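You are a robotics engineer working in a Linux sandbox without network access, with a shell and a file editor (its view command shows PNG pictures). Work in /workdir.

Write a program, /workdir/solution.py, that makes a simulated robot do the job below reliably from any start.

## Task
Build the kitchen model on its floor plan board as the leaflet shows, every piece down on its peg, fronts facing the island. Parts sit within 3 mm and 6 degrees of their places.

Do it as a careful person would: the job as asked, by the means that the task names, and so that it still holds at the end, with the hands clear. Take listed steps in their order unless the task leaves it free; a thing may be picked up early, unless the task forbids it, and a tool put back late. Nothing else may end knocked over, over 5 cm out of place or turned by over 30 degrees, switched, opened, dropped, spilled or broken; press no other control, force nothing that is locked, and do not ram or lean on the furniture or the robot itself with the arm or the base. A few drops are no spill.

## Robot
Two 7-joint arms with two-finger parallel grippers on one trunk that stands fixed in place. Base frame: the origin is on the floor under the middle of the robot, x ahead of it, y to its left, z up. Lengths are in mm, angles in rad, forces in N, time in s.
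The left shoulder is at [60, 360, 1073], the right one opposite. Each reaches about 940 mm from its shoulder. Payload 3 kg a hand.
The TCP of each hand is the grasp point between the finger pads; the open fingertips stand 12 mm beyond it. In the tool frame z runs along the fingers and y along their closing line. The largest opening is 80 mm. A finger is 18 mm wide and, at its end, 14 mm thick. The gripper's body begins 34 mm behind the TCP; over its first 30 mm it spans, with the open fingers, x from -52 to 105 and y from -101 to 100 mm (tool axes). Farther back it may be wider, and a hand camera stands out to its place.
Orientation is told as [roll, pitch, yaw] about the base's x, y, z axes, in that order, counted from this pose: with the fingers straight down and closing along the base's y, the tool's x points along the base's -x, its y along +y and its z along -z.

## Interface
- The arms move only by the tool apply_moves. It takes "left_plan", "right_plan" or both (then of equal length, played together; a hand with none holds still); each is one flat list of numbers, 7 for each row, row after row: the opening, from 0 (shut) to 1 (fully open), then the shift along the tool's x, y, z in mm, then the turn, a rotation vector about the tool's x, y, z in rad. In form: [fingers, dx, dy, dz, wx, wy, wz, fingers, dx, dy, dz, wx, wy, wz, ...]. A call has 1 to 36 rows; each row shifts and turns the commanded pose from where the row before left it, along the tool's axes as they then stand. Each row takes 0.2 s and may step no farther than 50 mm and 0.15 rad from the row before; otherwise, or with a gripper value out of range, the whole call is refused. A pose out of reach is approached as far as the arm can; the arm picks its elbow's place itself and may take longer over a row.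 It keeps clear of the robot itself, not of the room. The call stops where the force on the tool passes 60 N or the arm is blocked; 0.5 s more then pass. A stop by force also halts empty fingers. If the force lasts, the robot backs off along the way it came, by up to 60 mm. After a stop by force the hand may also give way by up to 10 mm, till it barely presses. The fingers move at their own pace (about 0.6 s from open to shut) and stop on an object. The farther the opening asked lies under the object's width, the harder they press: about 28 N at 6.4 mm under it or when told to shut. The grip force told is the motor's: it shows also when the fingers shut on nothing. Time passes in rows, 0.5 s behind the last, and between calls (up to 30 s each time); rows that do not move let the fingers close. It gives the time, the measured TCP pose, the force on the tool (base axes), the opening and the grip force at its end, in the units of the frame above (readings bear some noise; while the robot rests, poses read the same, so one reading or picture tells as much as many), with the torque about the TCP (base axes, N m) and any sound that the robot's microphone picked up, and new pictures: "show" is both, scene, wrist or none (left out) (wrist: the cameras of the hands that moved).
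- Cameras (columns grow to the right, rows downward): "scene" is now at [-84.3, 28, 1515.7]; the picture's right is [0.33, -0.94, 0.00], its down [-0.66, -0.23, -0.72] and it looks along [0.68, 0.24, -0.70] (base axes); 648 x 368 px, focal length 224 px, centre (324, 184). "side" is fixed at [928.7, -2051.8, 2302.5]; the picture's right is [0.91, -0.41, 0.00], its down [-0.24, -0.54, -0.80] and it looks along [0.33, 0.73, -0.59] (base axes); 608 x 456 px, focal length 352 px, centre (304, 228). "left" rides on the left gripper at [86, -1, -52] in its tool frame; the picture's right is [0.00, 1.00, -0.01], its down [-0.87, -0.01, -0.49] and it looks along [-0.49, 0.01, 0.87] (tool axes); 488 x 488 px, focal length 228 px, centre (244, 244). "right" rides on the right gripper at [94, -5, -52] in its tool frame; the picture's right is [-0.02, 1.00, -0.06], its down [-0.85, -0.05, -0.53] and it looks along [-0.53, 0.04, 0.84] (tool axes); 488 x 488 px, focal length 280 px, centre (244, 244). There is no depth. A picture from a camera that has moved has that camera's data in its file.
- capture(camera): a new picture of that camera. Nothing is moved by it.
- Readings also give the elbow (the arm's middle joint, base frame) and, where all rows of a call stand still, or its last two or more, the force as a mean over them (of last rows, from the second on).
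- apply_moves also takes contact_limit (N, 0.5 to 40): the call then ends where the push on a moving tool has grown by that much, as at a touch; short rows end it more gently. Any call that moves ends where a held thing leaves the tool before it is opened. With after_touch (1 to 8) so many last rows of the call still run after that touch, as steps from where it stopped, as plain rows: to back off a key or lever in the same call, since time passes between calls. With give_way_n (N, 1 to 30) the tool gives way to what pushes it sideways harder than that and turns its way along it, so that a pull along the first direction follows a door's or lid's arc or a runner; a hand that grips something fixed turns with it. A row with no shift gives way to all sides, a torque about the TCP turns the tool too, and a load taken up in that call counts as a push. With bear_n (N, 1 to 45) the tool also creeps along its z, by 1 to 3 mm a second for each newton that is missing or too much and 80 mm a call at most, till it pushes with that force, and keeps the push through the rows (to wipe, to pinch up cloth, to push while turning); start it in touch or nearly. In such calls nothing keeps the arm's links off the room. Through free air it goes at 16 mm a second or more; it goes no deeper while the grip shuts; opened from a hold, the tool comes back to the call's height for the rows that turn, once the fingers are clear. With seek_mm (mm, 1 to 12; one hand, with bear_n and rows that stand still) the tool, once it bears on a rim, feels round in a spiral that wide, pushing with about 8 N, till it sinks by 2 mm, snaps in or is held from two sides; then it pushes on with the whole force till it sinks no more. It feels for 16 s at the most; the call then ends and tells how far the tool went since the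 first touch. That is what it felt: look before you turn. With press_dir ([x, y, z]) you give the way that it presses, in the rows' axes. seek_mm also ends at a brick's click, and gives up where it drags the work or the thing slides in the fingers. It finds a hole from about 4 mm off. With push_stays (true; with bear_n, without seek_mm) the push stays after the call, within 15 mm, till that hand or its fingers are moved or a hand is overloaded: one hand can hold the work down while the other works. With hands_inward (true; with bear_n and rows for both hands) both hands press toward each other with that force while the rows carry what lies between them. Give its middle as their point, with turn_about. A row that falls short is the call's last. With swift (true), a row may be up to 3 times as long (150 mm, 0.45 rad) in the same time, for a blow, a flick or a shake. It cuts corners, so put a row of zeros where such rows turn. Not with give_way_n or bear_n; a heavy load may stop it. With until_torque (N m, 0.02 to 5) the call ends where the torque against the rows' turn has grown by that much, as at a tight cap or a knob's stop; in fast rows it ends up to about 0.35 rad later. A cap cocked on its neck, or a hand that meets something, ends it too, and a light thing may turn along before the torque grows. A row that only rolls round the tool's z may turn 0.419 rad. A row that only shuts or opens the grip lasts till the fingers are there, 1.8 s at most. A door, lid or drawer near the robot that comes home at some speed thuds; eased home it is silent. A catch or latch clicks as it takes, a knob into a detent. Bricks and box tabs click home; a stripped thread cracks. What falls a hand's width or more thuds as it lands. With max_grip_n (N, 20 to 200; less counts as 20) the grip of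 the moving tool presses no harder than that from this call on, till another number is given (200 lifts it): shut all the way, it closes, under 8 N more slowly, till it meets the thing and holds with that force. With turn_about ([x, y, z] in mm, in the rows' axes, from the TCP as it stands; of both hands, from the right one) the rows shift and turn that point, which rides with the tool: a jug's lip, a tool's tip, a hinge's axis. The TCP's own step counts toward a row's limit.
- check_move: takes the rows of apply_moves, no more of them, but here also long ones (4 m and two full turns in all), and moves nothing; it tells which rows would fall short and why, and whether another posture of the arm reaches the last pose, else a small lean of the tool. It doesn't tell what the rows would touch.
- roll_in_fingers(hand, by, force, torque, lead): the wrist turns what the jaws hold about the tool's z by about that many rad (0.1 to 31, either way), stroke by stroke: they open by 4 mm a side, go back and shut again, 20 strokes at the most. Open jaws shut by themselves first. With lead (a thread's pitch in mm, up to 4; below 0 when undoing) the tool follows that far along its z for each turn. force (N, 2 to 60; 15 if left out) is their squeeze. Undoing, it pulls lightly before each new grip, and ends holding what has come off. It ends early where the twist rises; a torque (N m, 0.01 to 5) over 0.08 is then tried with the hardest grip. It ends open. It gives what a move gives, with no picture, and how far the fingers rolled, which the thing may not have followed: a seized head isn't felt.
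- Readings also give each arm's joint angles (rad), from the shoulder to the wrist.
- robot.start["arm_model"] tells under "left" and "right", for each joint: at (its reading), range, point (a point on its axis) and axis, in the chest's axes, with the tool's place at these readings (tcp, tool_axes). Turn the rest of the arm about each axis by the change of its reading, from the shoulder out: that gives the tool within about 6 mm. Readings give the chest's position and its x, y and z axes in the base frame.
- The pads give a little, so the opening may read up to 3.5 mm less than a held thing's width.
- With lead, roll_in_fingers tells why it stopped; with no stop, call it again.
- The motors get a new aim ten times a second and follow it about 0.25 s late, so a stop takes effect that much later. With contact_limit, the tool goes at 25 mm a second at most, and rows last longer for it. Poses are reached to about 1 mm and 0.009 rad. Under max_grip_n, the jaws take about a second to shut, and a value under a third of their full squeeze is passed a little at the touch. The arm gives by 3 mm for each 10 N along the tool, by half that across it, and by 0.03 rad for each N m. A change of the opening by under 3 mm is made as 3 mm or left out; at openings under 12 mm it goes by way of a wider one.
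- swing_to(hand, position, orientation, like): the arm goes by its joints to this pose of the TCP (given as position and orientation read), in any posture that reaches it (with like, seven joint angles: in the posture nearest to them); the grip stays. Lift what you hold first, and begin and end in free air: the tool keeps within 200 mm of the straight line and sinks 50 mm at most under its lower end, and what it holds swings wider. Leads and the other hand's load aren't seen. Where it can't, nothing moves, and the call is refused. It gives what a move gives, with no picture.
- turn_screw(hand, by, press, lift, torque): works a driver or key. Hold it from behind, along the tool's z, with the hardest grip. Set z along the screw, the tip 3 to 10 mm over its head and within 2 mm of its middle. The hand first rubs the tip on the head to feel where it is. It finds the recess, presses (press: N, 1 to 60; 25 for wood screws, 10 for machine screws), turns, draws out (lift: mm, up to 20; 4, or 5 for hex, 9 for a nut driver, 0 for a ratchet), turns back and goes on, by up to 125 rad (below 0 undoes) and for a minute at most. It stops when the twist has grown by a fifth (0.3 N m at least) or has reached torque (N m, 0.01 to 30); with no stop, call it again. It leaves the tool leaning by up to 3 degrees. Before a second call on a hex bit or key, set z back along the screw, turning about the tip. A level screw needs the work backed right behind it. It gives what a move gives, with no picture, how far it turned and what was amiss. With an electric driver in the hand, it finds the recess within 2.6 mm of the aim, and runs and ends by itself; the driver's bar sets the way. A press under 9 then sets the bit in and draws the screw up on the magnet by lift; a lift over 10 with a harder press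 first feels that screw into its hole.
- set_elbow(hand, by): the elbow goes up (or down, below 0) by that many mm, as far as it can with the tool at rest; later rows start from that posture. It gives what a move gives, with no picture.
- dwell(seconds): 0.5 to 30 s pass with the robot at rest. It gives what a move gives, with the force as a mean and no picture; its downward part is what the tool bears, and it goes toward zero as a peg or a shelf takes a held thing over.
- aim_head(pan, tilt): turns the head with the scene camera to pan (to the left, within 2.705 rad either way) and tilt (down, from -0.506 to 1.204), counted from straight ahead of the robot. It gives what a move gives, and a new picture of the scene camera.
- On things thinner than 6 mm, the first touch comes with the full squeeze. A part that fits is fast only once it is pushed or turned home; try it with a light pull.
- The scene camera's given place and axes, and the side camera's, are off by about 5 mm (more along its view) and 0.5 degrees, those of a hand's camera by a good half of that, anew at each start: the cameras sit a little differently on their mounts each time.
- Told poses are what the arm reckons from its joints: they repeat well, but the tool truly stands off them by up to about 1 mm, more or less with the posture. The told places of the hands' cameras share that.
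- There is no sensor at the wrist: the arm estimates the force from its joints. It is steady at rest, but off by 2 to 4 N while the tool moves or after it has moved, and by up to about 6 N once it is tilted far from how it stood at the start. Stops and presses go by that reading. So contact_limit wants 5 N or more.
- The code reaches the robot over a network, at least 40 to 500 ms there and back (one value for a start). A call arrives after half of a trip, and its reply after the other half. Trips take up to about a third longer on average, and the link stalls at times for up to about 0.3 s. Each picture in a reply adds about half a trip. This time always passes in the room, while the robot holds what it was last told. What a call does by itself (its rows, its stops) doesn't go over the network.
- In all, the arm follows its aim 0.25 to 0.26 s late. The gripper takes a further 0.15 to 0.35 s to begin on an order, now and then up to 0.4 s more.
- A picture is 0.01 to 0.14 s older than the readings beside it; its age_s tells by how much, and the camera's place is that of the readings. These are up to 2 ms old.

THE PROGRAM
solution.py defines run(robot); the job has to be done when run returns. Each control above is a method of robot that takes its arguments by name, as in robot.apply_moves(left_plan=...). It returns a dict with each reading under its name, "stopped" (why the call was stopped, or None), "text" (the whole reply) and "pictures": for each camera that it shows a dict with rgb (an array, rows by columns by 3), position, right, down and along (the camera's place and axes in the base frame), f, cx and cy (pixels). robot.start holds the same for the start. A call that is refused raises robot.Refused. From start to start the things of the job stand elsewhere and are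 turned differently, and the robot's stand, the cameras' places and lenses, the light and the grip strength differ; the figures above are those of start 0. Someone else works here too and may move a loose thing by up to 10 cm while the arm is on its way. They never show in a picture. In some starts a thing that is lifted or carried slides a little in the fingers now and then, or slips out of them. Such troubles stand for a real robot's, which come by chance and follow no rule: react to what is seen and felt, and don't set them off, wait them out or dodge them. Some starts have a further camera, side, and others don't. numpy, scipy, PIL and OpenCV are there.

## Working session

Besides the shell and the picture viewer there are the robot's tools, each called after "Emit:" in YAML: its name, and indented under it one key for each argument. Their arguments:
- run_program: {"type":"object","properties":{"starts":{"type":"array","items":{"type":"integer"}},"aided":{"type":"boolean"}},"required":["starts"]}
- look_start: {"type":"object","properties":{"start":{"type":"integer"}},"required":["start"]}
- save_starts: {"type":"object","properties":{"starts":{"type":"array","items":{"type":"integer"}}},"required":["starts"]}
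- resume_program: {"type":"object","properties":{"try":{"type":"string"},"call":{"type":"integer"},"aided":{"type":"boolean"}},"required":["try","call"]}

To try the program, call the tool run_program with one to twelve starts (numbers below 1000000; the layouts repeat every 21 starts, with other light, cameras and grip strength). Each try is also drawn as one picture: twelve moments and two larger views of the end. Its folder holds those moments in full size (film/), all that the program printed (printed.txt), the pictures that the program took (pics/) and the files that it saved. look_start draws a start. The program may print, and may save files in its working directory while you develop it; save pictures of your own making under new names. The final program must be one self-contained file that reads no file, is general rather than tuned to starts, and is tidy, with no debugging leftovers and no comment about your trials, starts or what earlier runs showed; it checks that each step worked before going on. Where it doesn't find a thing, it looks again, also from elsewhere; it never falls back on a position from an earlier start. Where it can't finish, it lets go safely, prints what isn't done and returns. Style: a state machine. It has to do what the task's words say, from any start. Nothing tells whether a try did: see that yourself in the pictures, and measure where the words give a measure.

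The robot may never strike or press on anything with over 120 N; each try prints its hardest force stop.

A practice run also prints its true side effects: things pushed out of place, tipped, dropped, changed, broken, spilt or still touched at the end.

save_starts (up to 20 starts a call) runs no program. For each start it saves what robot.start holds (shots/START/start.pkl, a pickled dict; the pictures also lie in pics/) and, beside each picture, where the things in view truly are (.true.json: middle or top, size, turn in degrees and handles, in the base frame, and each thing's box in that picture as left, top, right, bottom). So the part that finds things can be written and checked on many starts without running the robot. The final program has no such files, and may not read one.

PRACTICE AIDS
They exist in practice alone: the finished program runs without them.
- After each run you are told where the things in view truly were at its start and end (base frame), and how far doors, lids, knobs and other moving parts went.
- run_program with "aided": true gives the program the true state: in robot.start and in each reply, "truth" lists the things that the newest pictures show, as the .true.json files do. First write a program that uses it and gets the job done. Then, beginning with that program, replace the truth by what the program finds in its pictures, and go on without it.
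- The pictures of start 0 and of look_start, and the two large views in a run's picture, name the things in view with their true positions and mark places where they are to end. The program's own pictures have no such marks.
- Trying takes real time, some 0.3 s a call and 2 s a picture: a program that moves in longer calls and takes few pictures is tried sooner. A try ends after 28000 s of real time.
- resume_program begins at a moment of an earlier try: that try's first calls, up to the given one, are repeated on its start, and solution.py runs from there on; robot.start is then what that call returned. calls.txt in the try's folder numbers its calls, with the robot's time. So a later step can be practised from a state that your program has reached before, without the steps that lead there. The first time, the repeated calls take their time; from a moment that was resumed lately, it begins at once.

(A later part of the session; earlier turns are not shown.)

```bash
cd /workdir/dev; cat src/65_plan.py
```

```text
# ---------------------------------------------------------------- planning

STOP_COST, BLOCKER_COST = 4.0, 6.0      # of setting a piece down on the way, and of moving another one aside
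RULED_OUT = 30.0


class State(enum.Enum):
    OVERVIEW = enum.auto()      # find the table and the board
    CALIBRATE = enum.auto()     # measure the board and the hands' cameras
    SEARCH = enum.auto()        # look for what is missing or in doubt
    CHOOSE = enum.auto()        # plan the next move
    REACH = enum.auto()         # go above the piece and see that all is in place
    SLIDE = enum.auto()         # draw a wall that lies on its face to where it can be taken
    SHOVE = enum.auto()         # push that wall against the room's wall
    SCOOP = enum.auto()         # take it up by one side
    GRASP = enum.auto()         # take the piece and lift it
    CARRY = enum.auto()         # bring it above its seat or a free place
    SEAT = enum.auto()          # lower it on its peg
    SET_DOWN = enum.auto()      # lower it on a free place
    RELEASE = enum.auto()       # let go and see how it stands
    RECOVER = enum.auto()       # free the hand after a trouble
    INSPECT = enum.auto()       # look the whole model over
    FINISH = enum.auto()        # take the hands away and report


@dataclasses.dataclass
class Move:
    """One pick and place or, without a grip, a push."""

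    action: State               # what the hand does once it has reached the piece
    name: str
    arm: Arm
    stroke: list                # tool poses and openings, from where the fingers go down to where they shut
    width: float = 0.0
    grip: np.ndarray = None     # the tool pose in the piece's frame
    target: np.ndarray = None   # where the piece is set down, if not on its seat
    turn: np.ndarray = None     # how it is turned on its seat, if it fits in several ways
    settles: bool = False       # whether it may tip or roll when it is let go

    entry = property(lambda self: self.stroke[0][0])
    opening = property(lambda self: self.stroke[0][1])
    tools = property(lambda self: [tool for tool, _ in self.stroke])
    tool = property(lambda self: self.stroke[-1][0])


class Planner:
    """Finds the next move for a piece. Its lists of grips hold the left arm's, then the right arm's."""

    def __init__(self, scene, arms):
        self.scene, self.arms = scene, arms
        self.grips = {name: Grips(name, scene.kit[name], scene.scale) for name in PIECES}
        self.setbacks = []      # hands and tool poses that didn't work out, each with a cost

    def rate(self, name, places, obstacles, among=True):
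        among = np.split(np.broadcast_to(among, 2 * len(self.grips[name].poses)), 2)
        rated = [self.grips[name].rate(arm, places, obstacles, self.scene.floor, pick)
                 for arm, pick in zip(self.arms, among)]
        return (np.hstack([costs + self.reluctance(arm, tools) for arm, (costs, tools) in zip(self.arms, rated)]),
                np.hstack([tools for _, tools in rated]))

    def reluctance(self, arm, tools):
        """What earlier setbacks add to the cost of the tool poses; too many rule them out."""
        total = sum((cost * ramp(np.linalg.norm((tools - tool) * [90, 90, 90, 1], axis=(-2, -1)), 40, 10)
                     for hand, tool, cost in self.setbacks if hand == arm.hand), np.zeros(tools.shape[:-2]))
        return np.where(total > 16, np.inf, total)

    def fixtures(self, name):
        """What will be in the way for certain when it is the piece's turn."""
        scene = self.scene
        return scene.things(name, *scene.loose()) + Boxes.union(
            scene.boxes(other, scene.seat(other)) for other in earlier(name) if other not in scene.seated)

    def picks(self, name, obstacles, tilting):
        """The cost of each grip where the piece is now, its tool pose and, if tilted, the fingers' share of the tilt."""
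        T, grips = self.scene.poses[name], self.grips[name]
        costs, tools = (rows[0] for rows in self.rate(name, [T], obstacles))
        shares = np.zeros(len(costs))
        for tilt in (-0.2, 0.2, -0.35, 0.35, -0.52, 0.52) if tilting else ():
            rated = [grips.rate_tilted(arm, T, tilt, obstacles, self.scene.floor) for arm in self.arms]
            tilted, ends, firsts = map(np.concatenate, zip(*rated))
            tilted += np.concatenate([self.reluctance(arm, part[1]) for arm, part in zip(self.arms, rated)])
            better = tilted < costs
            costs[better], tools[better], shares[better] = tilted[better], ends[better], firsts[better]
        return costs, tools, shares

    def hindrance(self, name, points):
        """How much the piece, left at each point, would be in the way of those that come before it."""
        scene, total = self.scene, np.zeros(len(points))
        for other in earlier(name):
            if other in scene.loose():
                for T in (scene.poses[other], scene.seat(other)):
                    higher = scene.floor + scene.kit[name].size[2] > scene.boxes(other, T).top() + 20
                    total += ramp(np.linalg.norm(points[:, :2] - T[:2, 3], axis=1), 165 if higher else 80, 60)
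        return 2 * total

    def spots(self, name, count, staying):
        """Free points of the table or the board to set a piece down on, and a cost for each."""
        scene, shape = self.scene, self.scene.kit[name]
        radius = np.linalg.norm(shape.size[:2]) / 2
        half = np.array(TABLE_SIZE) / 2 - radius - 20
        points = apply(scene.table, level_grid(-half, half, 15, 0)).reshape(-1, 3)
        points[:, 2] = scene.floor_at(points)
        rim = np.abs((np.abs(apply(inv(scene.board), points)[:, :2]) - scene.kit["board"].size[:2] / 2).max(1))
        things = scene.screens(name) + scene.boxes("board")[1:] + ROOM.at(scene.table)
        room = np.minimum(things.distances(points + 4 * UP), rim + 4) - radius
        heads = things.distances(points + (shape.size[2] + 36) * UP)
        tools = np.array([pose(point + shape.size[2] * UP, FINGERS_DOWN) for point in points])
        reach = sum(ramp(arm.span(tools), SPAN[1] + 60, SPAN[1] - 10) for arm in self.arms)
        detour = sum(np.linalg.norm(points - T[:3, 3], axis=1) for T in (scene.poses[name], scene.seat(name)))
        edge = ramp((np.abs(apply(inv(scene.table), points)[:, :2]) - half).max(1), -60, 0)
        costs = ramp(room, 35, 8) + edge + detour / 500 + staying * self.hindrance(name, points)
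        order = np.where((room > 8) & (reach > 0), costs + 2 * ramp(heads, 120, 40) - reach, np.inf)
        for _ in range(count):
            i = order.argmin()
            if np.isfinite(order[i]):
                yield points[i], costs[i]
            order[np.linalg.norm(points - points[i], axis=1) < 65] = np.inf

    def places(self, name, turns, count, avoid=None):
        """For each free point and each way to rest there: the piece's poses, turned all round, and their cost."""
        scene, shape = self.scene, self.scene.kit[name]
        others = scene.screens(name) + scene.boxes("board")[1:] + (avoid or Boxes()).grown(8)
        for (point, cost), R in itertools.product(self.spots(name, count, avoid is not None), turns):
            alike = turns_alike(name) if abs(R[2, 2]) > 0.99 else 1
            turned = [shape.resting(rot_z(yaw) @ R, point) for yaw in np.arange(0, 6.2 / alike, np.pi / 6)]
            nearby = others + scene.boxes("board")[:int(point[2] < scene.floor + 1)]
            turned = [T for T in turned if shape.boxes.at(T).gap(nearby, 10) > 8]
            if turned:
                yield turned, cost + STOP_COST

    def stops(self, name, count, among, avoid):
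        """Places to stand a piece at, the cost of each, and the cost of each grip there."""
        places, costs, rows = [], [], [np.zeros((0, 2 * len(self.grips[name].poses)))]
        for turned, cost in self.places(name, [np.eye(3)], count, avoid):
            places, costs = places + turned, costs + [cost] * len(turned)
            rows.append(self.rate(name, turned, self.scene.things(name), among)[0])
        return places, np.array(costs), np.concatenate(rows)

    def route(self, name, picks, seats, avoid):
        """The first move of the cheapest way to the seat or, with boxes to avoid, to a place clear of them."""
        costs, tools, shares = picks
        to_go, targets = np.where(avoid is None, seats, np.inf), [None] * len(seats)
        handy = cheapest(costs) | cheapest(seats)
        for count, among in ((14, handy), (5, True)):
            if (costs + to_go).min() < (7 if among is handy else np.inf):
                break
            places, extras, table = self.stops(name, count, among, avoid)
            if not places:
                continue
            later = np.minimum((table + seats).min(1), table.min(1) + 2 * STOP_COST + 2)
            values = extras + np.where(avoid is None, np.inf, later)
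            for _ in range(3):
                values = np.minimum(values, (table + to_go).min(1) + extras)
                options = table + values[:, None]
                for i in np.flatnonzero(options.min(0) < to_go):
                    to_go[i], targets[i] = options[:, i].min(), places[options[:, i].argmin()]
        i = (costs + to_go).argmin()
        log("route", name, costs[i], to_go[i])  #DEV
        return self.move(name, i, tools[i], shares[i], targets[i]) if np.isfinite(costs[i] + to_go[i]) else None

    def move(self, name, i, tool, share, target):
        """The move with the grip of that number."""
        scene, grips = self.scene, self.grips[name]
        side, number = divmod(i, len(grips.poses))
        arm, width = self.arms[side], grips.widths[number]
        grip = min(grips.alike @ grips.poses[number], key=lambda grip: apart(scene.poses[name] @ grip, tool)[1])
        place = scene.seat(name) if target is None else target
        end = self.rate(name, [place], scene.things(name), np.arange(2 * len(grips.poses)) == i)[1][0, i] @ inv(grip)
        tilt = apart(scene.poses[name] @ grip, tool)[1]
        stroke = (grips.tilting(scene.poses[name], grip, tool, width, share) if tilt > 0.1
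                  else [(tool, self.opening(name, arm, tool, width))])
        log("move", name, arm.hand, "tool", tool[:3, 3], tool[:3, 2], width, stroke[0][1], "grip", grip[:3, 3], "to", end[:3, 3], target is None, tilt)  #DEV
        return Move(State.GRASP, name, arm, stroke, width, grip, None if target is None else end, inv(place) @ end)

    def opening(self, name, arm, tool, width):
        """How far the fingers have room to open round a piece."""
        gaps = np.minimum(FULL_GAP, width + FINGER_PLAY + np.arange(11))
        rooms = np.array([arm.body(gap)[:4].at(tool).gap(self.scene.things(name)) for gap in gaps])
        return gaps[np.minimum.accumulate(rooms > np.minimum(rooms[0] - 0.3, (gaps - width) / 2))].max()

    def has_room(self, move, tool):
        hand = move.arm.body(move.width + FINGER_PLAY - 2).at(tool) + move.arm.wrist_boxes(tool[None])
        things = self.scene.things(move.name)
        return (hand.gap(things) > -0.5 and move.arm.reaches(tool, -3)
                and self.grips[move.name].pad_room(tool[None], move.width, things)[0] > -0.5)

    def approach(self, name, T, load):
        """The level shift that keeps a load best off its neighbours at a place, and the rise that takes it above them."""
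        others = self.scene.screens(name)
        shifts = [np.zeros(3), *lifted(circle(6, sides=8), 0) @ self.scene.board[:3, :3].T]
        aside = max(shifts, key=lambda shift: load.at(pose(shift + 14 * UP)).gap(others, 7))
        near = self.scene.boxes(name, T).gaps(others, 25).min(0) < 22
        return aside, others[near].top() + 12 - self.scene.boxes(name, T).bottom() if near.any() else 0

    def way_in(self, move):
        """The journey of the empty hand to above the piece."""
        body = move.arm.body(move.opening)
        above = move.arm.within_reach(shifted(move.entry, max(self.scene.rise_to_clear(body.at(move.entry)), 40) * UP))
        return Journey(above, body, self.scene.things() + self.scene.top(), (*move.arm.sweep(above, move.entry), *move.tools),
                       self.scene.headroom())

    def goal(self, move, held):
        """The tool pose that has the held piece at its target."""
        return (self.scene.seat(move.name) @ move.turn if move.target is None else move.target) @ inv(held)

    def load(self, move, held):
        """The hand with the held piece, in the tool frame."""
        return move.arm.body(move.width) + self.scene.boxes(move.name, held)

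    def sag(self, move, held, tool):
        """How far the held piece could slide down in the fingers at that tool pose."""
        return sag_of(self.scene.kit[move.name], held, -tool[2, :3])

    def lift(self, move, held, tool):
        return move.arm.within_reach(shifted(tool, (self.sag(move, held, tool) + 14) * UP))

    def way_over(self, move, held, high):
        """The journey of the held piece to just above its peg, or so high that it clears all even if it slides."""
        scene, goal, load = self.scene, self.goal(move, held), self.load(move, held)
        aside, rise = self.approach(move.name, goal @ held, load.at(goal))
        height = peg_height(move.name) * scene.scale + 6
        if high:
            sag = self.sag(move, held, goal)
            height = max(rise, height) + max(sag, 12)
            load += scene.boxes(move.name, shifted(held, -sag * goal[2, :3])).grown(-3)
        hover = move.arm.within_reach(shifted(goal, aside + height * UP))
        return Journey(hover, load, scene.things(move.name) + scene.top(), (goal,))

    def feasible(self, move):
        """Rehearses a move; what the arm can't do is noted as a setback."""
        arm, joints = move.arm, move.arm.joints
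        journeys = [(arm.aim, self.way_in(move))]
        if move.action is State.GRASP:
            held = inv(move.grip)
            journeys.append((self.lift(move, held, move.tool), self.way_over(move, held, True)))
        for start, journey in journeys:
            joints = arm.rehearse(joints, start, journey)
            if joints is None:
                log("infeasible", six(journey.beyond[-1]))  #DEV
                self.setbacks += [(arm.hand, journey.beyond[-1], RULED_OUT), (arm.hand, move.tool, 2.0)]
                return False
        return True

    def forget_rehearsals(self):
        """What an arm couldn't do from one posture it may do from another."""
        self.setbacks = [setback for setback in self.setbacks if setback[2] < RULED_OUT]

    def prospects(self, name, places):
        """What it will cost to stand a piece up that is laid down in each of these poses."""
        standing = self.stops(name, 2, True, None)[2].min(0, initial=np.inf)
        return (self.rate(name, places, self.scene.things(name), np.isfinite(standing))[0] + standing).min(1, initial=20)

    def refuge(self, move, held):
        """A place close by to set the held piece down at."""
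< truncated 3 characters >     scene, name, options = self.scene, move.name, []
        for (turned, cost), rise in itertools.product(self.places(name, standing_turns(name), 6), (0, 5)):
            tools = (np.array(turned)[:, None] @ self.grips[name].alike @ inv(held)).reshape(-1, 4, 4)
            costs = hand_costs(move.arm, shifted(tools, rise * UP), move.width + FINGER_PLAY, scene.things(name), scene.floor)
            costs += cost + rise + self.reluctance(move.arm, tools)
            options += [option for option in zip(costs, tools @ held) if np.isfinite(option[0])]
        if not options:
            raise Trouble(f"there is no place to set the {name} down")
        costs, places = map(np.array, zip(*sorted(options, key=lambda option: option[0] - 8 * upright(option[1]))[:50]))
        return places[0] if upright(places[0]) else places[np.argmin(costs + self.prospects(name, places))]

    def rough_picks(self, name):
        """Moves that take a piece, even close to the room's wall or askew so that the fingers turn it; with their costs."""
        scene, grips = self.scene, self.grips[name]
        things = scene.things(name)[1:] + ROOM[:1].at(scene.table).grown(-18)
        for skew, rise, arm in itertools.product((0, -0.25, 0.25, -0.5, 0.5, -0.7, 0.7), (0, 3, 5), self.arms):
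            T = nudged(scene.poses[name], np.array([0, 0, 0, 0, 0, skew]), scene.middle(name))
            (costs,), (tools,) = grips.rate(arm, [shifted(T, rise * UP)], things, scene.floor, ~grips.by_corners | (not skew))
            for i in np.flatnonzero(np.isfinite(costs)):
                gap = min(FULL_GAP, grips.widths[i] + FINGER_PLAY + 45 * abs(skew))
                move = Move(State.GRASP, name, arm, [(tools[i], gap)], grips.widths[i], inv(T) @ tools[i])
                if not skew or arm.body(gap).at(tools[i]).gap(things + scene.boxes(name), 3) > 1:
                    yield costs[i] + 25 * abs(skew) + rise / 2 + self.reluctance(arm, tools[i]), move

    def salvage(self, name):
        """The move that brings a piece into the open, and lets it settle there from as near upright as the hand can."""
        scene, shape, options = self.scene, self.scene.kit[name], []
        play, reach = (0.03, 60) if name == "wall" else (min(0.35, 0.5 * shape.size[:2].min() / shape.size[2]), 75)
        for (cost, move), lean in itertools.product(self.rough_picks(name), np.radians(range(-reach, reach + 1, 5))):
            T = shape.resting(rot([0, lean, 0]) @ FINGERS_DOWN @ move.grip[:3, :3].T, 0 * UP)
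            tilt = np.arccos(np.clip(T[2, 2], -1, 1))
            if min(tilt, abs(tilt - np.pi / 2)) < play and move.arm.body(move.width)[4:].at(T @ move.grip).bottom() > 1:
                options += [(cost + 15 * tilt, move, T)] * bool(np.isfinite(cost))
        points, things = [point for point, _ in self.spots(name, 5, False)], scene.things(name)
        for _, move, T in sorted(options, key=lambda option: option[0])[:300]:
            rise = max(0, 1 - move.arm.body(move.width).at(T @ move.grip).bottom())
            places = np.array([pose(point + rise * UP, rot_z(yaw)) @ T for point in points for yaw in np.arange(12) * np.pi / 6])
            costs = (hand_costs(move.arm, places @ move.grip, move.width + FINGER_PLAY, things, scene.floor)
                     + self.reluctance(move.arm, places @ move.grip))
            costs[shape.boxes.at_each(places).gaps(things, 9).reshape(len(places), -1).min(1) < 8] = np.inf
            if rise < 6 and np.isfinite(costs).any():
                if T[2, 2] < 0.7:
                    costs[np.isfinite(costs)] += self.prospects(name, places[np.isfinite(costs)])
                log("move", name, move.arm.hand, "tool", move.tool[:3, 3], move.tool[:3, 2], move.width, move.opening, "salvage", _, six(places[costs.argmin()]), np.degrees(np.arccos(min(1, T[2, 2]))))  #DEV
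                return dataclasses.replace(move, target=places[costs.argmin()], settles=True)
        return None

    def hand_room(self, arm, stroke):
        return Boxes.union(arm.body(gap).at(tool) + arm.wrist_boxes(tool[None]) for tool, gap in stroke)

    def scoop(self, T, finger):
        """The move that scoops the wall up where it lies against the room's wall, and the wall's poses on the way."""
        scene = self.scene
        stroke, poses = scooping(T, scene.scale, scene.floor, scene.table[:3, 1], finger)
        return Move(State.SCOOP, "wall", self.arms[0], stroke, 16 * scene.scale, inv(poses[-1]) @ stroke[-1][0]), poses

    def shoves(self, T, margin=0):
        """The moves that push the wall from that pose to be scooped up, each with its cost and the room that it needs."""
        scene, shape, arm, options = self.scene, self.scene.kit["wall"], self.arms[0], []
        way, distance = scene.table[:3, 1], scene.to_backstop(shape.boxes.at(T))
        obstacles = (scene.screens(*scene.loose()) + scene.boxes("board") + ROOM[1:].at(scene.table)).grown(margin)
        for finger in (-1, 1) if abs(T[:3, 0] @ way) > np.cos(0.16) and distance < 125 else ():
            scoop, poses = self.scoop(scene.berth(apply(T, shape.middle) + distance * way, T[:3, 2]), finger)
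            lead = np.min(apply(T, shape.hull) @ way) - np.min(apply(poses[0], shape.hull) @ way) - 3
            stroke = [(shifted(scoop.entry, ahead * way + SHOVE_HEIGHT * UP), FULL_GAP) for ahead in np.linspace(lead, 20, 5)]
            cost = max(hand_costs(arm, tool[None], gap, obstacles, scene.floor - 3)[0] for tool, gap in stroke + scoop.stroke)
            move, room = Move(State.SHOVE, "wall", arm, stroke), shape.boxes.at_each(np.array([T, *poses]))
            move.note = "scoop", finger, round(distance), round(arm.span(scoop.tool))  #DEV
            if room.gap(obstacles) > 1:
                options.append((cost + distance / 60 + self.reluctance(arm, move.tool) + self.reluctance(arm, scoop.tool),
                                move, room + self.hand_room(arm, stroke + scoop.stroke)))
        return [option for option in options if np.isfinite(option[0])]

    def berths(self, margin):
        """Level poses of the wall from which it can be shoved and scooped up, with the cost and the room of that."""
        scene = self.scene
        for x, distance, head in itertools.product(range(-210, 241, 30), (45, 70, 100), (-1, 1)):
            point = apply(scene.table, (x, BACKSTOP - distance - scene.kit["wall"].size[0] / 2, 0))
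            level, resting = (scene.berth(point, head * scene.table[:3, 0], slope) for slope in (0, SLOPE))
            for cost, _, room in sorted(self.shoves(resting, margin), key=lambda option: option[0])[:1]:
                yield level, cost, room

    def slide_ways(self, start, goal):
        """The best ways for the wall from start to goal, each with its cost. Its cupboards would drag its rest along."""
        scene, shape = self.scene, self.scene.kit["wall"]
        ways, middle = [], pose(shape.middle)
        for aside in lifted(np.vstack([(0, 0), circle(50, sides=12), circle(100, sides=12)]), 0):
            corners = np.array([start, shifted(start, aside), goal]) @ middle
            ways.append([between(a, b, share) for a, b, count in zip(corners, corners[1:], (4, 9))
                         for share in np.linspace(0, 1, count)])
        steps = np.linalg.norm(np.gradient(np.array(ways)[..., :3, 3], axis=1), axis=2)
        ways = np.array(ways) @ inv(middle)
        swept = shape.boxes.at_each(ways.reshape(-1, 4, 4))
        rest, others = (swept.gaps(boxes, 8).min(1, initial=8).reshape(*steps.shape, -1) for boxes in (
            scene.pieces(*ORDER), scene.things("rest", *scene.loose())))
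        costs = np.sum(steps * (1 + (8 - rest) @ [0.5, 1.5]), 1) / 200
        costs[others.min((1, 2)) < min(others[0, 0].min() - 1, 4)] = np.inf
        return [(ways[i], costs[i]) for i in np.argsort(costs)[:3] if np.isfinite(costs[i])]

    def slides(self, T, obstacles):
        """The moves that slide the wall to where it can be scooped up, each with its cost and the room that it needs."""
        scene, shape, arm, options = self.scene, self.scene.kit["wall"], self.arms[0], []
        under = scene.middle("wall") * [1, 1, 0] + scene.floor * UP
        start = shape.resting(lying(T[:3, 2]), under)
        holds = np.array(list(sliding_holds(scene.scale)))
        holds = holds[np.argsort(hand_costs(arm, start @ holds, SLIDE_GAP, obstacles, scene.floor))[:36]]
        tips = np.array([apply(start @ hold, [(0, y, 12) for y in (-38, 38)]) for hold in holds])
        on_rest = ramp(scene.pieces(*ORDER).distances(tips.reshape(-1, 3)), 60, 15).reshape(-1, 2).max(1)
        for goal, later, room in list(self.berths(12)) or self.berths(0):
            for way, cost in self.slide_ways(start, goal):
                tools = way @ holds[:, None]
                usable = arm.reaches(tools).all(1) & (np.abs(np.diff(arm.lean_and_heading(tools)[1])).max(1) < 1)
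                if usable.any():
                    tools = tools[usable]
                    costs = hand_costs(arm, tools.reshape(-1, 4, 4), SLIDE_GAP, obstacles, scene.floor).reshape(len(tools), -1)
                    costs = costs.max(1) + 3 * on_rest[usable] + self.reluctance(arm, tools[:, -1])
                    move = Move(State.SLIDE, "wall", arm, [(tool, SLIDE_GAP) for tool in tools[costs.argmin()]])
                    move.note = "slide", round(later, 1), round(cost, 1), costs.min().round(1); move.way = way  #DEV
                    options.append((later + cost + costs.min(), move,
                                    room + shape.boxes.at_each(way) + self.hand_room(arm, move.stroke)))
        return [option for option in options if np.isfinite(option[0])]

    def raise_wall(self, waiting):
        """The next move towards getting the wall off its face."""
        T, fixed = self.scene.poses["wall"], self.scene.things(*self.scene.loose())
        options = [(cost, move, self.touching(room, "wall"), room)
                   for cost, move, room in self.shoves(T) or self.slides(T, fixed)]
        for _, move, names, room in sorted(options, key=lambda option: option[0] + len(option[2]))[:6]:
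            log("tipping", _, move.note, names)  #DEV
            move = self.clearing([(names, room)], waiting) if names else move
            if move:
                return move
        return None

    def put_back(self):
        """The move that returns the wall's rest to its place, if it has been dragged along."""
        now, place = self.scene.poses.get("rest"), self.scene.rest_place
        if now is None or place is None:
            return None
        place = min(place, place @ FLIP, key=lambda T: apart(now, T)[1])
        distance, angle = apart(now, place)
        log("rest off", distance, angle)  #DEV
        (picks, tools), (ends, _) = (self.rate("rest", [T], self.scene.things("rest")) for T in (now, place))
        if (distance < 30 and angle < 0.3) or not np.isfinite(picks + ends).any():
            return None
        i = (picks + ends).argmin()
        return self.move("rest", i, tools[0, i], 0, place)

    def blockers(self, name, costs, tools):
        """For the grips that the fewest loose pieces stand in the way of: those pieces and the room the hand needs."""
        grips, options = self.grips[name], {}
        for i in np.argsort(costs)[:min(150, np.isfinite(costs).sum())]:
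            side, grip = divmod(i, len(grips.poses))
            arm = self.arms[side]
            hand = arm.body(grips.widths[grip] + FINGER_PLAY).at(tools[i]) + arm.wrist_boxes(tools[i:i + 1])
            names = self.touching(hand, name)
            options.setdefault(names, (costs[i] + BLOCKER_COST * (len(names) + ("wall" in names)), names, hand))
        return [option[1:] for option in sorted(options.values(), key=lambda option: option[0])[:4]]

    def touching(self, boxes, name):
        return tuple(other for other in self.scene.loose() if other != name and self.scene.boxes(other).gap(boxes, 6) < 4)

    def clearing(self, options, waiting):
        """A move that takes a piece out of the room that a hand needs."""
        for names, room in options if len(waiting) < 4 else ():
            for name in names if not set(names) & set(waiting) else ():
                move = self.plan(name, room, waiting)
                if move:
                    return move
        return None

    def plan(self, name, avoid=None, waiting=()):
        """The next move towards seating a piece or, with boxes to avoid, towards leaving it clear of them."""
        scene, waiting = self.scene, (*waiting, name)
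        things, fixed = scene.things(name), scene.things(name, *scene.loose())
        seats = self.rate(name, [scene.seat(name)], things if avoid is None else self.fixtures(name))[0][0]
        seats += 3 * STOP_COST * np.tile(self.grips[name].by_corners, 2)
        if avoid is None:
            room = scene.boxes(name, scene.seat(name))
            if self.touching(room, name):
                return self.clearing([(self.touching(room, name), room)], waiting)
            if not np.isfinite(seats).any():
                costs, tools = self.rate(name, [scene.seat(name)], fixed)
                return self.clearing(self.blockers(name, costs[0], tools[0]), waiting)
        if name == "wall" and face_down(scene.poses[name]):
            return self.raise_wall(waiting)
        for tilting in (False, True):
            picks = self.picks(name, things, tilting)
            move = np.isfinite(picks[0]).any() and self.route(name, picks, seats, avoid)
            move = move or self.clearing(self.blockers(name, *self.picks(name, fixed, tilting)[:2]), waiting)
            if move:
                return move
        return self.salvage(name) if avoid is None else None

    def proposal(self, via_table):
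        """Frees what the next piece would shut in, then goes on with that piece, if wanted by way of a free place."""
        scene, name = self.scene, self.scene.next_piece()
        fixed = scene.things(*scene.loose())
        built = fixed + scene.boxes(name, scene.seat(name))
        for other in scene.loose():
            if other != name and np.linalg.norm(scene.middle(other) - scene.seat(name)[:3, 3]) < 350:
                before, after = (self.picks(other, things, False)[0].min() for things in (fixed, built))
                move = after > max(before + 1, 5) and self.plan(other, scene.boxes(other).grown(30))
                if move:
                    return move
        via_table &= upright(scene.poses[name])
        return via_table and self.plan(name, scene.boxes(name).grown(30)) or self.plan(name)

    def next_move(self, via_table=False):
        for _ in range(24):
            move = self.proposal(via_table)
            if not move or self.feasible(move):
                return move
        return None


def cheapest(costs, count=16):
    """Marks each arm's cheapest grips."""
    return np.concatenate([part <= np.sort(part)[count] for part in np.split(costs, 2)]) & np.isfinite(costs)
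```

```bash
cd /workdir/dev; cat t69.py; echo ------; cat t68.py; echo -----; cat t11.py; echo ----; cat par.sh; echo; cat rl.py; nproc
```

```text
from t11 import *
LOG[0]=open('/dev/null','w')
R=pickle.load(open('/tmp/R035.pkl','rb'))+pickle.load(open('/tmp/R032.pkl','rb'))
bad=n=0
for s in (6,9,13):
  S,arms=scene_of(s);L=Lookout(S,arms)
  for a in arms: fake(a)
  for m in R:
    if m['d'].endswith('start%d'%s) and abs(m['q1'][2])>1.3:
        a=arms[m['hand']=='right'];a.joints=m['q1'];a.aim=a.tool=m['way'][-1];n+=1
        try: L.park(a)
        except NoWay: bad+=1;print(s,m['d'][8:11],m['n'],m['hand'],m['q1'],m['way'][-1][:3,3],a.swivel(m['q1']),a.bend(a.aim))
print(n,bad)
------
from t61 import *
A=arms_of('../runs/032_start118')
R=pickle.load(open('/tmp/R032.pkl','rb'))+pickle.load(open('/tmp/R035.pkl','rb'))
X=np.array([(A[m['hand']].bend(m['way'][-1]),m['q1'][5],m['q1'][4],A[m['hand']].swivel(m['q1'])) for m in R])
X=X[np.abs(X[:,3])<40]
for lo in np.arange(-.2,.6,.1):
    s=X[(X[:,0]>lo)&(X[:,0]<=lo+.1)]
    if len(s): print('%.1f'%lo,len(s),'q6',np.percentile(s[:,1],[0,50,100]),'|q5|',np.percentile(abs(s[:,2]),[0,50,100]))
-----
from ds import *
def scene_of(s):
    d=load(s);B,sc,m=pickle.load(open(f'/workdir/data/cal{s}.pkl','rb'))
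    S=Scene(TT[s],B,sc);S.poses=pickle.load(open(f'/workdir/data/poses{s}.pkl','rb'));S.leaflet=pickle.load(open(f'/workdir/data/leaf{s}.pkl','rb'))
    for n,T in true_poses(d['truth'].values(),sc).items():
        if n in ORDER[:-2] or n=='rest': T[2,3]=S.floor;S.poses[n]=T
    arms=[Arm(Rb(d),h) for h in HANDS]
    for a in arms:
        q=np.array([0,-0.87,0,2.13,0,1.89,0.]);a.joints=a.track(q,a.sweep(a.chain(q)[0],a.home),Boxes())[-1];a.aim=a.tool=a.home
    return S,arms
N=collections.Counter()
def fake(a):
    def follow(ws,*k,**kw):
        for w in ws:
            for t in a.sweep(a.aim,w):
                q=a.solve(a.joints,t)
                if q is None: N['limit']+=1
                else: a.joints=q
            a.aim=a.tool=w
        return True
    def tp(q): N['swings']+=int(np.ceil(np.abs(q-a.joints).max()/.4-.15));a.joints=q
    a.follow=follow;a.take_posture=tp;a.confirms=lambda w:True
if __name__=='__main__':
  LOG[0]=open('/tmp/t11_%s.log'%sys.argv[1],'w')
  for s in [int(x) for x in sys.argv[1:]]:
    S,arms=scene_of(s);P=Planner(S,arms);L=Lookout(S,arms);L.shoot=lambda a:0;out=[];t=time.time();log('=====',s);N.clear();WHY.clear()
    for a in arms: fake(a)
    v=L.visit
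    def visit(*a): ok=v(*a);N['visit',ok]+=1;return ok
    L.visit=visit;L.look_over()
    for k in range(45):
        if len(S.seated)==17: break
        n=ORDER[len(S.seated)]
        m=P.next_move()
        out+=['x']*len(P.setbacks);P.setbacks=[]
        if not m: out.append(n.upper()+'!!');S.poses[n]=S.seat(n);S.seated.append(n);continue
        a=m.arm
        try:
            L.make_way_for(a);a.travel(P.way_in(m));a.follow(m.tools)
            if m.action is State.SHOVE:
                T=S.poses['wall'];S.poses['wall']=S.berth(S.middle('wall')+S.to_backstop(S.boxes('wall'))*S.table[:3,1],T[:3,2]);m=P.scoop(S.poses['wall'],np.sign(m.tool[2,1]))[0];a.follow(m.tools)
            if m.grip is not None:
                h=inv(m.grip);a.follow([P.lift(m,h,a.aim)])
                if m.turn is None: a.follow([shifted(a.aim,-50*S.table[:3,1])]);m.target=P.refuge(m,h)
                a.travel(P.way_over(m,h,True));a.follow([P.goal(m,h)])
        except Trouble as e: out.append('[%s]'%e)
        a.follow([a.within_reach(shifted(a.aim,max(0,S.rise_to_clear(a.body(80).at(a.aim)))*UP))])
        if m.grip is None:
            w=m.way[-1];p=apply(w,S.kit['wall'].middle)*[1,1,0]+S.floor*UP
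            S.poses['wall']=S.berth(p,w[:3,2]);out.append('SLIDE');continue
        tl=len(m.stroke)>1
        if m.target is None: S.poses[n]=S.seat(n);S.seated.append(n);out+=[n[:4]+'~']*int(tl)
        else: S.poses[m.name]=m.target;out.append(m.name[:4]+'~'*int(tl)+('' if m.name==n else '<'+n[:3]))
    print(s,k,round(time.time()-t),' '.join(out),dict(N),{int(k):v for k,v in WHY.items()},flush=True)
----
#!/bin/sh
export OMP_NUM_THREADS=1 OPENBLAS_NUM_THREADS=1
(timeout 570 python3 $1 1 2 3 4 5 6 7 8 9 10 > /tmp/a.txt 2>&1 &  timeout 570 python3 $1 12 13 14 15 16 17 18 19 20 21 > /tmp/b.txt 2>&1; wait); cat /tmp/a.txt /tmp/b.txt | grep -v '^  File "/nix' | cut -c1-${2:-400}

"""load a run's shots"""
from lib import *
import pickle,glob
from PIL import Image
from mos import mos
class Run:
    def __init__(s,name):
        s.d=sorted(glob.glob('/workdir/runs/'+name))[-1];f=open(s.d+'/shots.pkl','rb');s.start=pickle.load(f);s.m={}
        try:
            while 1: m=pickle.load(f);s.m[m['n']]=m
        except (EOFError,pickle.UnpicklingError): pass
        fs=sorted((f for f in glob.glob(s.d+'/pics/*.png') if not f.split('/')[-1].startswith('000_')),key=lambda f:int(f.split('/')[-1].split('_')[0]));s.f=dict(zip(s.m,fs[2:]))
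    def scene(s,n):
        m=s.m[n]['scene'];S=Scene(m['table'],m['poses']['board'],m['scale']);S.table=m['table'];S.leaflet=m['leaflet'];S.poses=dict(m['poses']);S.seated=list(m['seated']);return S
    def pic(s,n):
        m=s.m[n];T=m['told']
        return dict(rgb=np.array(Image.open(s.f[n]).convert('RGB')),position=T[:3,3],right=T[:3,0],down=T[:3,1],along=T[:3,2],f=m['f'],cx=m['centre'][0]+.5,cy=m['centre'][1]+.5)
    def shot(s,n):
        m=s.m[n];b=Boxes();b.__dict__.update(m['blockers']);sh=Shot(s.pic(n),m['mount'],m['tool'],b);sh.n=n
        if m['scene']: S=s.scene(n);sh.balance(S.table,S.screens()+S.boxes('board')[:1])
        return sh
    def ns(s,a=0,b=1e9): return [n for n in s.m if a<=n<=b]
    def shots(s,a,b): return [s.shot(n) for n in s.ns(a,b)]
    def truth(s,n): return {TRUE_NAMES.get(t['name'],t['name']):t for t in s.m[n]['truth']}
    def capture(s,camera):
        n=[n for n in s.m if s.m[n]['cam']==camera][0];p=s.pic(n)
        R=Rotation.from_euler("xyz",s.start[camera+"_orientation"]).as_matrix()@FINGERS_DOWN
        T=pose(s.start[camera+'_position'],R)@inv(s.m[n]['tool']);p['position']=apply(T,p['position'])
        for k in('right','down','along'):p[k]=T[:3,:3]@p[k]
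        return dict(pictures={camera:p})
    def arms(s): return [Arm(s,h) for h in HANDS]
def over(shot,items,c=None,half=None,size=360,S=None):
    """items: (shape,T,colour); crop round c"""
    if c is None: p=shot.centre;r=244
    else: p=shot.project(np.array(c,float));r=half*shot.f/apply(inv(shot.camera),c)[2]
    k=size/2/r;M=np.array([[k,0,size/2-k*p[0]],[0,k,size/2-k*p[1]]])
    im=cv2.warpAffine(shot.rgb,M,(size,size),flags=cv2.INTER_CUBIC)
    for shape,T,col,*bl in items:
        for q in outline_in(shot,shape,T,bl[0] if bl else Boxes())[2]: cv2.circle(im,tuple(np.int32(np.round((q-p)*k+size/2)).tolist()),1,col,-1)
    im=im[::-1,::-1].copy();cv2.putText(im,str(getattr(shot,'n','')),(3,14),0,.5,(255,255,0));return im
def show(R,ns,name=None,half=60,size=360,cols=4,draw=True,c=None):
    ims=[]
    for n in ns:
        S=R.scene(n);sh=R.shot(n)
        it=[(S.kit[k],T,(0,255,0) if k==name else (0,160,255),S.screens(k)) for k,T in S.poses.items() if draw and (k==name or draw==2)]
        ims.append(over(sh,it,c if c is not None else S.middle(name) if name in S.poses else None,half,size))
    mos(ims,'/tmp/o.png',cols,1)
def recal(R):
    """replace the mounts by the present calibration"""
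    import lib
    shots=[R.shot(n) for n in R.ns()[4:16]];S=R.scene(R.ns()[5]);M={h:np.zeros(6) for h in HANDS}
    for s in shots: s.mount=M[R.m[s.n]['cam']]
    B,sc=fit_board(shots,S.board,S.scale,(8,6,4));B,sc=fit_board(shots,B,sc,CALIBRATION_REACHES,list(M.values()))
    for m in R.m.values(): m['mount']=M[m['cam']]
    return B,sc
2
```

```bash
cd /workdir/dev; cat src/60_scene.py; grep -n "ROOM\b.*=\|^BACKSTOP\|^TABLE_SIZE" -A2 src/*.py | head -30; sed -n 1,60p src/50_grips.py
```

```text
# ---------------------------------------------------------------- what is where

class Scene:
    """The table, the board and the pieces, as last seen."""

    def __init__(self, table, board, scale):
        self.table, self.poses, self.seated = table, {}, []
        self.unproven = set()       # pieces whose fronts haven't been seen
        self.rest_place = None      # where the wall's rest stood before the wall was drawn off it
        self.measure(board, scale)

    def measure(self, board, scale):
        """Takes the table's height and the kit's size from the board."""
        self.poses["board"], self.scale, self.kit, self.floor = board, scale, kit_at(scale), board[2, 3]
        self.table = shifted(self.table, (self.floor - self.table[2, 3]) * UP)
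        self.leaflet = self.table @ shifted(LEAFLET_PLACE, (-20, 55, 0))

    @property
    def board(self):
        return self.poses["board"]

    def loose(self):
        return [name for name in ORDER if name in self.poses and name not in self.seated]

    def next_piece(self):
        return next((name for name in ORDER if name not in self.seated), None)

    def unseat(self, name):
        """Takes a piece, and what it carries, off the list of the seated ones."""
        self.seated = [other for other in self.seated if other != name]
        for other in self.riders(name):
            self.unseat(other)

    def forget(self, name):
        self.unseat(name)
        self.poses.pop(name, None)

    def riders(self, name):
        return [other for other in self.seated if CARRIERS.get(other, "board") == name]

    def update(self, name, T):
        """Gives a thing a new pose; what is seated on it goes along."""
        for other in self.riders(name):
            self.update(other, T @ inv(self.poses[name]) @ self.poses[other])
        self.poses[name] = T

    def sits(self, name, T, play):
        """Whether a piece at that pose, give or take that level play, is down on its peg."""
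        offset, turns = inv(self.seat(name)) @ T, turns_alike(name)
        return (np.hypot(*offset[:2, 3]) < play and abs(offset[2, 3]) < 3 and offset[2, 2] > np.cos(0.1)
                and (turns > 2 or abs(wrap(yaw_of(offset) * turns)) < play / 28 * turns))

    def seat(self, name):
        """Where a piece belongs, going by the thing that carries it."""
        if name == "rest":
            return self.rest_place
        base = CARRIERS[name] if CARRIERS.get(name) in self.seated else "board"
        own = inv(SEATS.get(base, np.eye(4))) @ SEATS[name]
        return self.poses[base] @ pose(own[:3, 3] * self.scale, own[:3, :3])

    def boxes(self, name, T=None):
        return self.kit[name].boxes.at(self.poses[name] if T is None else T)

    def middle(self, name):
        return apply(self.poses[name], self.kit[name].middle)

    def pieces(self, *without):
        return Boxes.union(self.boxes(name) for name in self.poses if name not in ("board", *without))

    def screens(self, *without):
        """What can hide a piece from a camera."""
        return self.pieces(*without) + LEAFLET.at(self.leaflet)

    def things(self, *without):
        """All that stands on or around the table."""
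        return ROOM.at(self.table) + LEAFLET.grown(6).at(self.leaflet) + self.boxes("board") + self.pieces(*without)

    def to_backstop(self, boxes):
        """How far the boxes are from the room's wall."""
        return BACKSTOP - boxes.at(inv(self.table)).corners()[..., 1].max()

    def berth(self, point, ahead, slope=SLOPE):
        """The pose of the wall on its face at that point, with its sides along the room's wall."""
        along = self.table[:3, 0] * np.sign(self.table[:3, 0] @ ahead)
        return self.kit["wall"].resting(lying(along, slope), point * [1, 1, 0] + self.floor * UP)

    def top(self, height=0.0):
        """The table top, with a layer of that height on it."""
        x, y = np.array(TABLE_SIZE) / 2
        return Boxes.spanning((-x, x, -y, y, -40, height)).at(self.table)

    def headroom(self):
        """What an empty hand keeps clear of until it has looked: all that a piece could fill."""
        return self.top((TALL + 8) * self.scale)

    def rise_to_clear(self, boxes):
        """How far the boxes have to rise to be well above all pieces."""
        return self.headroom().top() + 15 - boxes.bottom()

    def floor_at(self, points, margin=0.0):
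        """The height of the table or the board, taken wider by a margin, under the points."""
        inside = np.abs(apply(inv(self.board), points)[..., :2]) < self.kit["board"].size[:2] / 2 + margin
        return self.floor + inside.all(-1) * BOARD_TOP * self.scale
src/15_model.py:10:TABLE_SIZE, USUAL_HEIGHT = (606, 958), 740.0
src/15_model.py-11-
src/15_model.py-12-CABINETS = {    # width, height, then x, y and turn on the board
--
src/15_model.py:115:BACKSTOP = TABLE_SIZE[1] / 2 + WALL_GAP
src/15_model.py:116:ROOM = Boxes.spanning(      # round the table: the room's wall, and the things on the other tables
src/15_model.py-117-    (-1500, 1500, 478, 700, -700, 1500), (-200, 900, -900, -560, -40, 320), (303, 900, -900, 480, -40, 320))
src/15_model.py-118-


# ---------------------------------------------------------------- grips

PAD = np.array([[x, z] for x in np.linspace(-8.5, 8.5, 18) for z in np.linspace(-5.5, 11.5, 18)])
FLIP = pose(R=rot_z(np.pi))
FINGER_PLAY = 7.0       # how much wider than a piece the fingers open at least


def grip_zones(name):
    """Pairs of opposite faces to hold a piece by: closing axis, span of the part between them, and a cost."""
    if name in CABINETS:
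        half, height = CABINETS[name][0] / 2, CABINETS[name][1]
        return [(axis, (-half, half, -DEPTH / 2, DEPTH / 2, 0, height), 0) for axis in range(3)]
    if name in STOOLS:
        return [(0, (-10, 10, -12, 12, 24, 44), 0), (0, (-9.5, 9.5, -9.5, 9.5, -9, 11), 2)]
    return {"wall": [(1, (-49, 49, -22, 8, 68, TALL), 0), (1, (-49, 49, -8, 8, 0, 64), 0.3),
                     (2, (-49, 49, -22, -8, 68, TALL), 1)],
            "island": [(1, (-38, 38, -22, 22, 0, 43), 0), (0, (27.5, 38, -11, 11, 36.5, 43), 1),
                       (2, (-38, 38, -22, 22, 0, 43), 1)],
            "slab": [(0, (-17.5, 17.5, 8.5, 20.5, 10.5, 15), 0.5), (1, (-9, 9, 8.5, 20.5, 10.5, 15), 1),
                     (1, (-9, 9, -28.5, 28.5, 1, 12), 0), (2, (-26, 26, -9, 6, 0, 10.5), 1)],
            "rest": [(1, (-52, 52, -26, 26, 0, 12), 0)],
            "hob": [(axis, (-25, 25, -12, 12, 0, 9), 0) for axis in range(3)],
            "bowl": [(0, (-9, 9, -11, 11, 1, 21), 0), (0, (-9, 9, -11, 11, -6, 14), 1)]}[name]


def turned_zones(name):
    """Each grip zone with its turn about the upright. At a pinch, a cabinet can be held across its corners."""
    zones = [(zone, np.eye(4)) for zone in grip_zones(name)]
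    if name in CABINETS:
        width, height = CABINETS[name][:2]
        half = np.hypot(width, DEPTH) / 2
        zones += [((0, (-half, half, -9, 9, height - 24, height), 5), pose(R=rot_z(np.arctan2(side * DEPTH, width))))
                  for side in (-1, 1)]
    return zones


def zone_grips(axis, span):
    """Tool poses in the piece's frame that put the pads on a zone, and the share of the pad that bears."""
    plane = [i for i in range(3) if i != axis]
    low, high = span[plane].T
    spots = [[(a + b) / 2] + [end + way * inset for inset in (8, 20) if b - a > 2 * inset + 9
                              for end, way in ((a, 1), (b, -1))] for a, b in zip(low, high)]
    for angle, spot in itertools.product(np.radians(np.arange(0, 360, 15)), itertools.product(*spots)):
        along = np.zeros(3)
        along[plane] = np.cos(angle), np.sin(angle)
        R = np.array([np.cross(np.eye(3)[axis], along), np.eye(3)[axis], along]).T
        sideways, ahead = R[plane, 0], R[plane, 2]
        beyond = 8.5 * np.abs(ahead) + 9 * np.abs(sideways) + 1 - np.where(ahead > 0, high - spot, spot - low)
        tcp = span.mean(1)
        tcp[plane] = spot - 3.5 * ahead - np.sign(ahead) * np.maximum(beyond, 0) * (
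            np.abs(ahead) > np.where(high - low > (high - low).min(), 0.75, 0.45))
        pad = tcp[plane] + PAD @ [sideways, ahead]
        yield pose(tcp, R), np.all((pad > low) & (pad < high), 1).mean()


def hand_costs(arm, tools, gap, obstacles, floor):
    """How awkward each tool pose is for the arm; infinite where the hand has no room."""
    body, obstacles = arm.body(gap), obstacles + arm.other_arm.grown(10)
```

```bash
cd /workdir/dev; n=$(grep -n "TROUBLE SEAT" ../runs/037_start124/log.txt | head -1 | cut -d: -f1); sed -n "$((n-45)),$((n+22))p" ../runs/037_start124/log.txt | grep -v "ERR board" | cut -c1-170
```

```text
press [ 1.38  1.58 -5.42 -0.17  0.11  0.01] [-2.9 -3.6  1.6] stopped in row 6 (left hand): the force on the tool changed by as much as was asked; the commanded pose now l
press [ 1.48  1.59 -5.42 -0.17  0.11  0.01] [-3.  -3.   1.1] stopped in row 7 (left hand): the force on the tool changed by as much as was asked; the commanded pose now l
tried microwave [ 1.53  1.88 -0.  ] 5.42
  pic 493 left
held 0.443 [ 0.01 -0.04 -0.    0.07  0.07 -0.  ] 0.736 [-1.2   0.    4.91  0.    2.88  0.  ] 6.829
slid L [-1.2  4.9  2.9]
base board [ 0.18  0.1   0.    0.    0.   -0.01] [  0.99 138.  ]
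  ERR microwave [1.3 0.3 5.3] yaw 0.1 tilt 0.3 1
press [ 2.4   0.49 -5.53 -0.11  0.34  0.23] [-2.1 -3.4  1.4] stopped in row 6 (left hand): the force on the tool changed by as much as was asked; the commanded pose now l
press [ 1.9   0.52 -5.52 -0.12  0.63  0.23] [ 0.6 -3.4  1.7] stopped in row 7 (left hand): the force on the tool changed by as much as was asked; the commanded pose now l
tried microwave [ 2.51  0.88 -0.01] 5.52
  pic 501 left
held 0.566 [-0.02  0.07  0.   -0.02 -0.02  0.  ] 0.783 [-0.2   0.    5.25  0.   -0.29  0.  ] 5.375
slid L [-0.2  5.2 -0.3]
base board [-0.05 -0.05  0.    0.    0.   -0.03] [  0.99 142.  ]
  ERR microwave [0.7 0.9 5.1] yaw -0.1 tilt 0.5 1
press [ 2.13 -0.71 -5.52  0.    0.11  0.08] [ 0.7 -0.4  2.1] stopped in row 6 (left hand): the force on the tool changed by as much as was asked; the commanded pose now l
press [ 1.1  -0.55 -5.22  0.29 -0.06 -0.03] [ 0.  -2.3  1.3] stopped in row 7 (left hand): the force on the tool changed by as much as was asked; the commanded pose now l
tried microwave [ 2.69  0.03 -0.01] 5.22
  pic 509 left
held 0.538 [-0.02  0.08 -0.   -0.11 -0.11  0.  ] 0.794 [-0.4   0.    6.25  0.   -2.23  0.  ] 8.079
slid L [-0.4  6.3 -2.2]
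base board [-0.   -0.16  0.    0.    0.   -0.03] [  0.99 142.  ]
  ERR microwave [-0.5  0.5  5.6] yaw -0.3 tilt 0.0 1
press [ 0.88 -1.03 -5.42  0.11 -0.11 -0.12] [ 1.3 -0.7  0.7] stopped in row 7 (left hand): the force on the tool changed by as much as was asked; the commanded pose now l
press [ 0.87 -0.93 -5.32  0.23  0.11 -0.06] [ 0.  -0.9  0.9] stopped in row 7 (left hand): the force on the tool changed by as much as was asked; the commanded pose now l
tried microwave [ 1.39 -1.03 -0.  ] 5.32
  pic 514 left
held 0.497 [-0.07  0.26 -0.   -0.1  -0.11  0.01] 0.794 [ 0.08  0.    5.79  0.   -2.82  0.  ] 8.134
slid L [ 0.1  5.8 -2.8]
base board [ 0.01 -0.05  0.    0.    0.    0.02] [  1. 142.]
  ERR microwave [-0.8  0.3  5.6] yaw 0.1 tilt 0.3 1
press [-0.2  -1.84 -5.32  0.11  0.06 -0.04] [ 0.8 -0.1  1.9] stopped in row 6 (left hand): the force on the tool changed by as much as was asked; the commanded pose now l
press [-0.42 -1.67 -5.32  0.11 -0.06 -0.15] [0.3 0.8 3.4] stopped in row 7 (left hand): the force on the tool changed by as much as was asked; the commanded pose now lies
tried microwave [ 0.62 -1.58 -0.  ] 5.32
  pic 522 left
held 0.472 [-0.08  0.32 -0.   -0.11 -0.11  0.01] 0.787 [-0.21  0.    6.43  0.   -3.    0.  ] 9.041
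slid L [-0.2  6.4 -3. ]
base board [-0.11  0.03  0.    0.    0.    0.03] [  1. 142.]
  ERR microwave [-0.4 -0.9  5.2] yaw 0.1 tilt 0.1 1
TROUBLE SEAT the microwave doesn't go down on its peg
== RECOVER t=722.7
== CARRY t=724.1
  TRUE moved microwave [784.0, 101.0, 817.0] -> [748.0, 331.0, 820.0] -82.0 -> -60.0 tilt 0
  pic 526 left
held 0.779 [ 0.13  0.47  0.03 -0.28  0.05  0.02] 0.894 [0.12 0.   6.96 0.   0.27 0.  ] 7.057
  ERR microwave [-0.3 -1.2  7.2] yaw 0.0 tilt 0.1 0
== SET_DOWN t=730.4
press [-1.26 -0.1  -6.9   0.11  0.11 -0.01] [-3.9 -1.1  2. ] stopped in row 3 (left hand): the force on the tool changed by as much as was asked; the commanded pose now l
press [-1.42  0.39 -7.    0.29  0.    0.1 ] [-4.5 -0.7  1.2] stopped in row 4 (left hand): the force on the tool changed by as much as was asked; the commanded pose now l
== RELEASE t=734.6
  TRUE moved microwave [748.0, 331.0, 820.0] -> [748.0, 331.0, 802.0] -60.0 -> -60.0 tilt 0
  pic 532 left
released microwave [ 0.35  0.46  0.   -0.   -0.   -0.14]
  ERR microwave [ 0.5 -0.2 -0.1] yaw -0.1 tilt 0.0 0
== CHOOSE t=738.1
== SEARCH t=738.1
  pic 536 left
  pic 539 left
  pic 542 left
  pic 545 left
  pic 548 left
```

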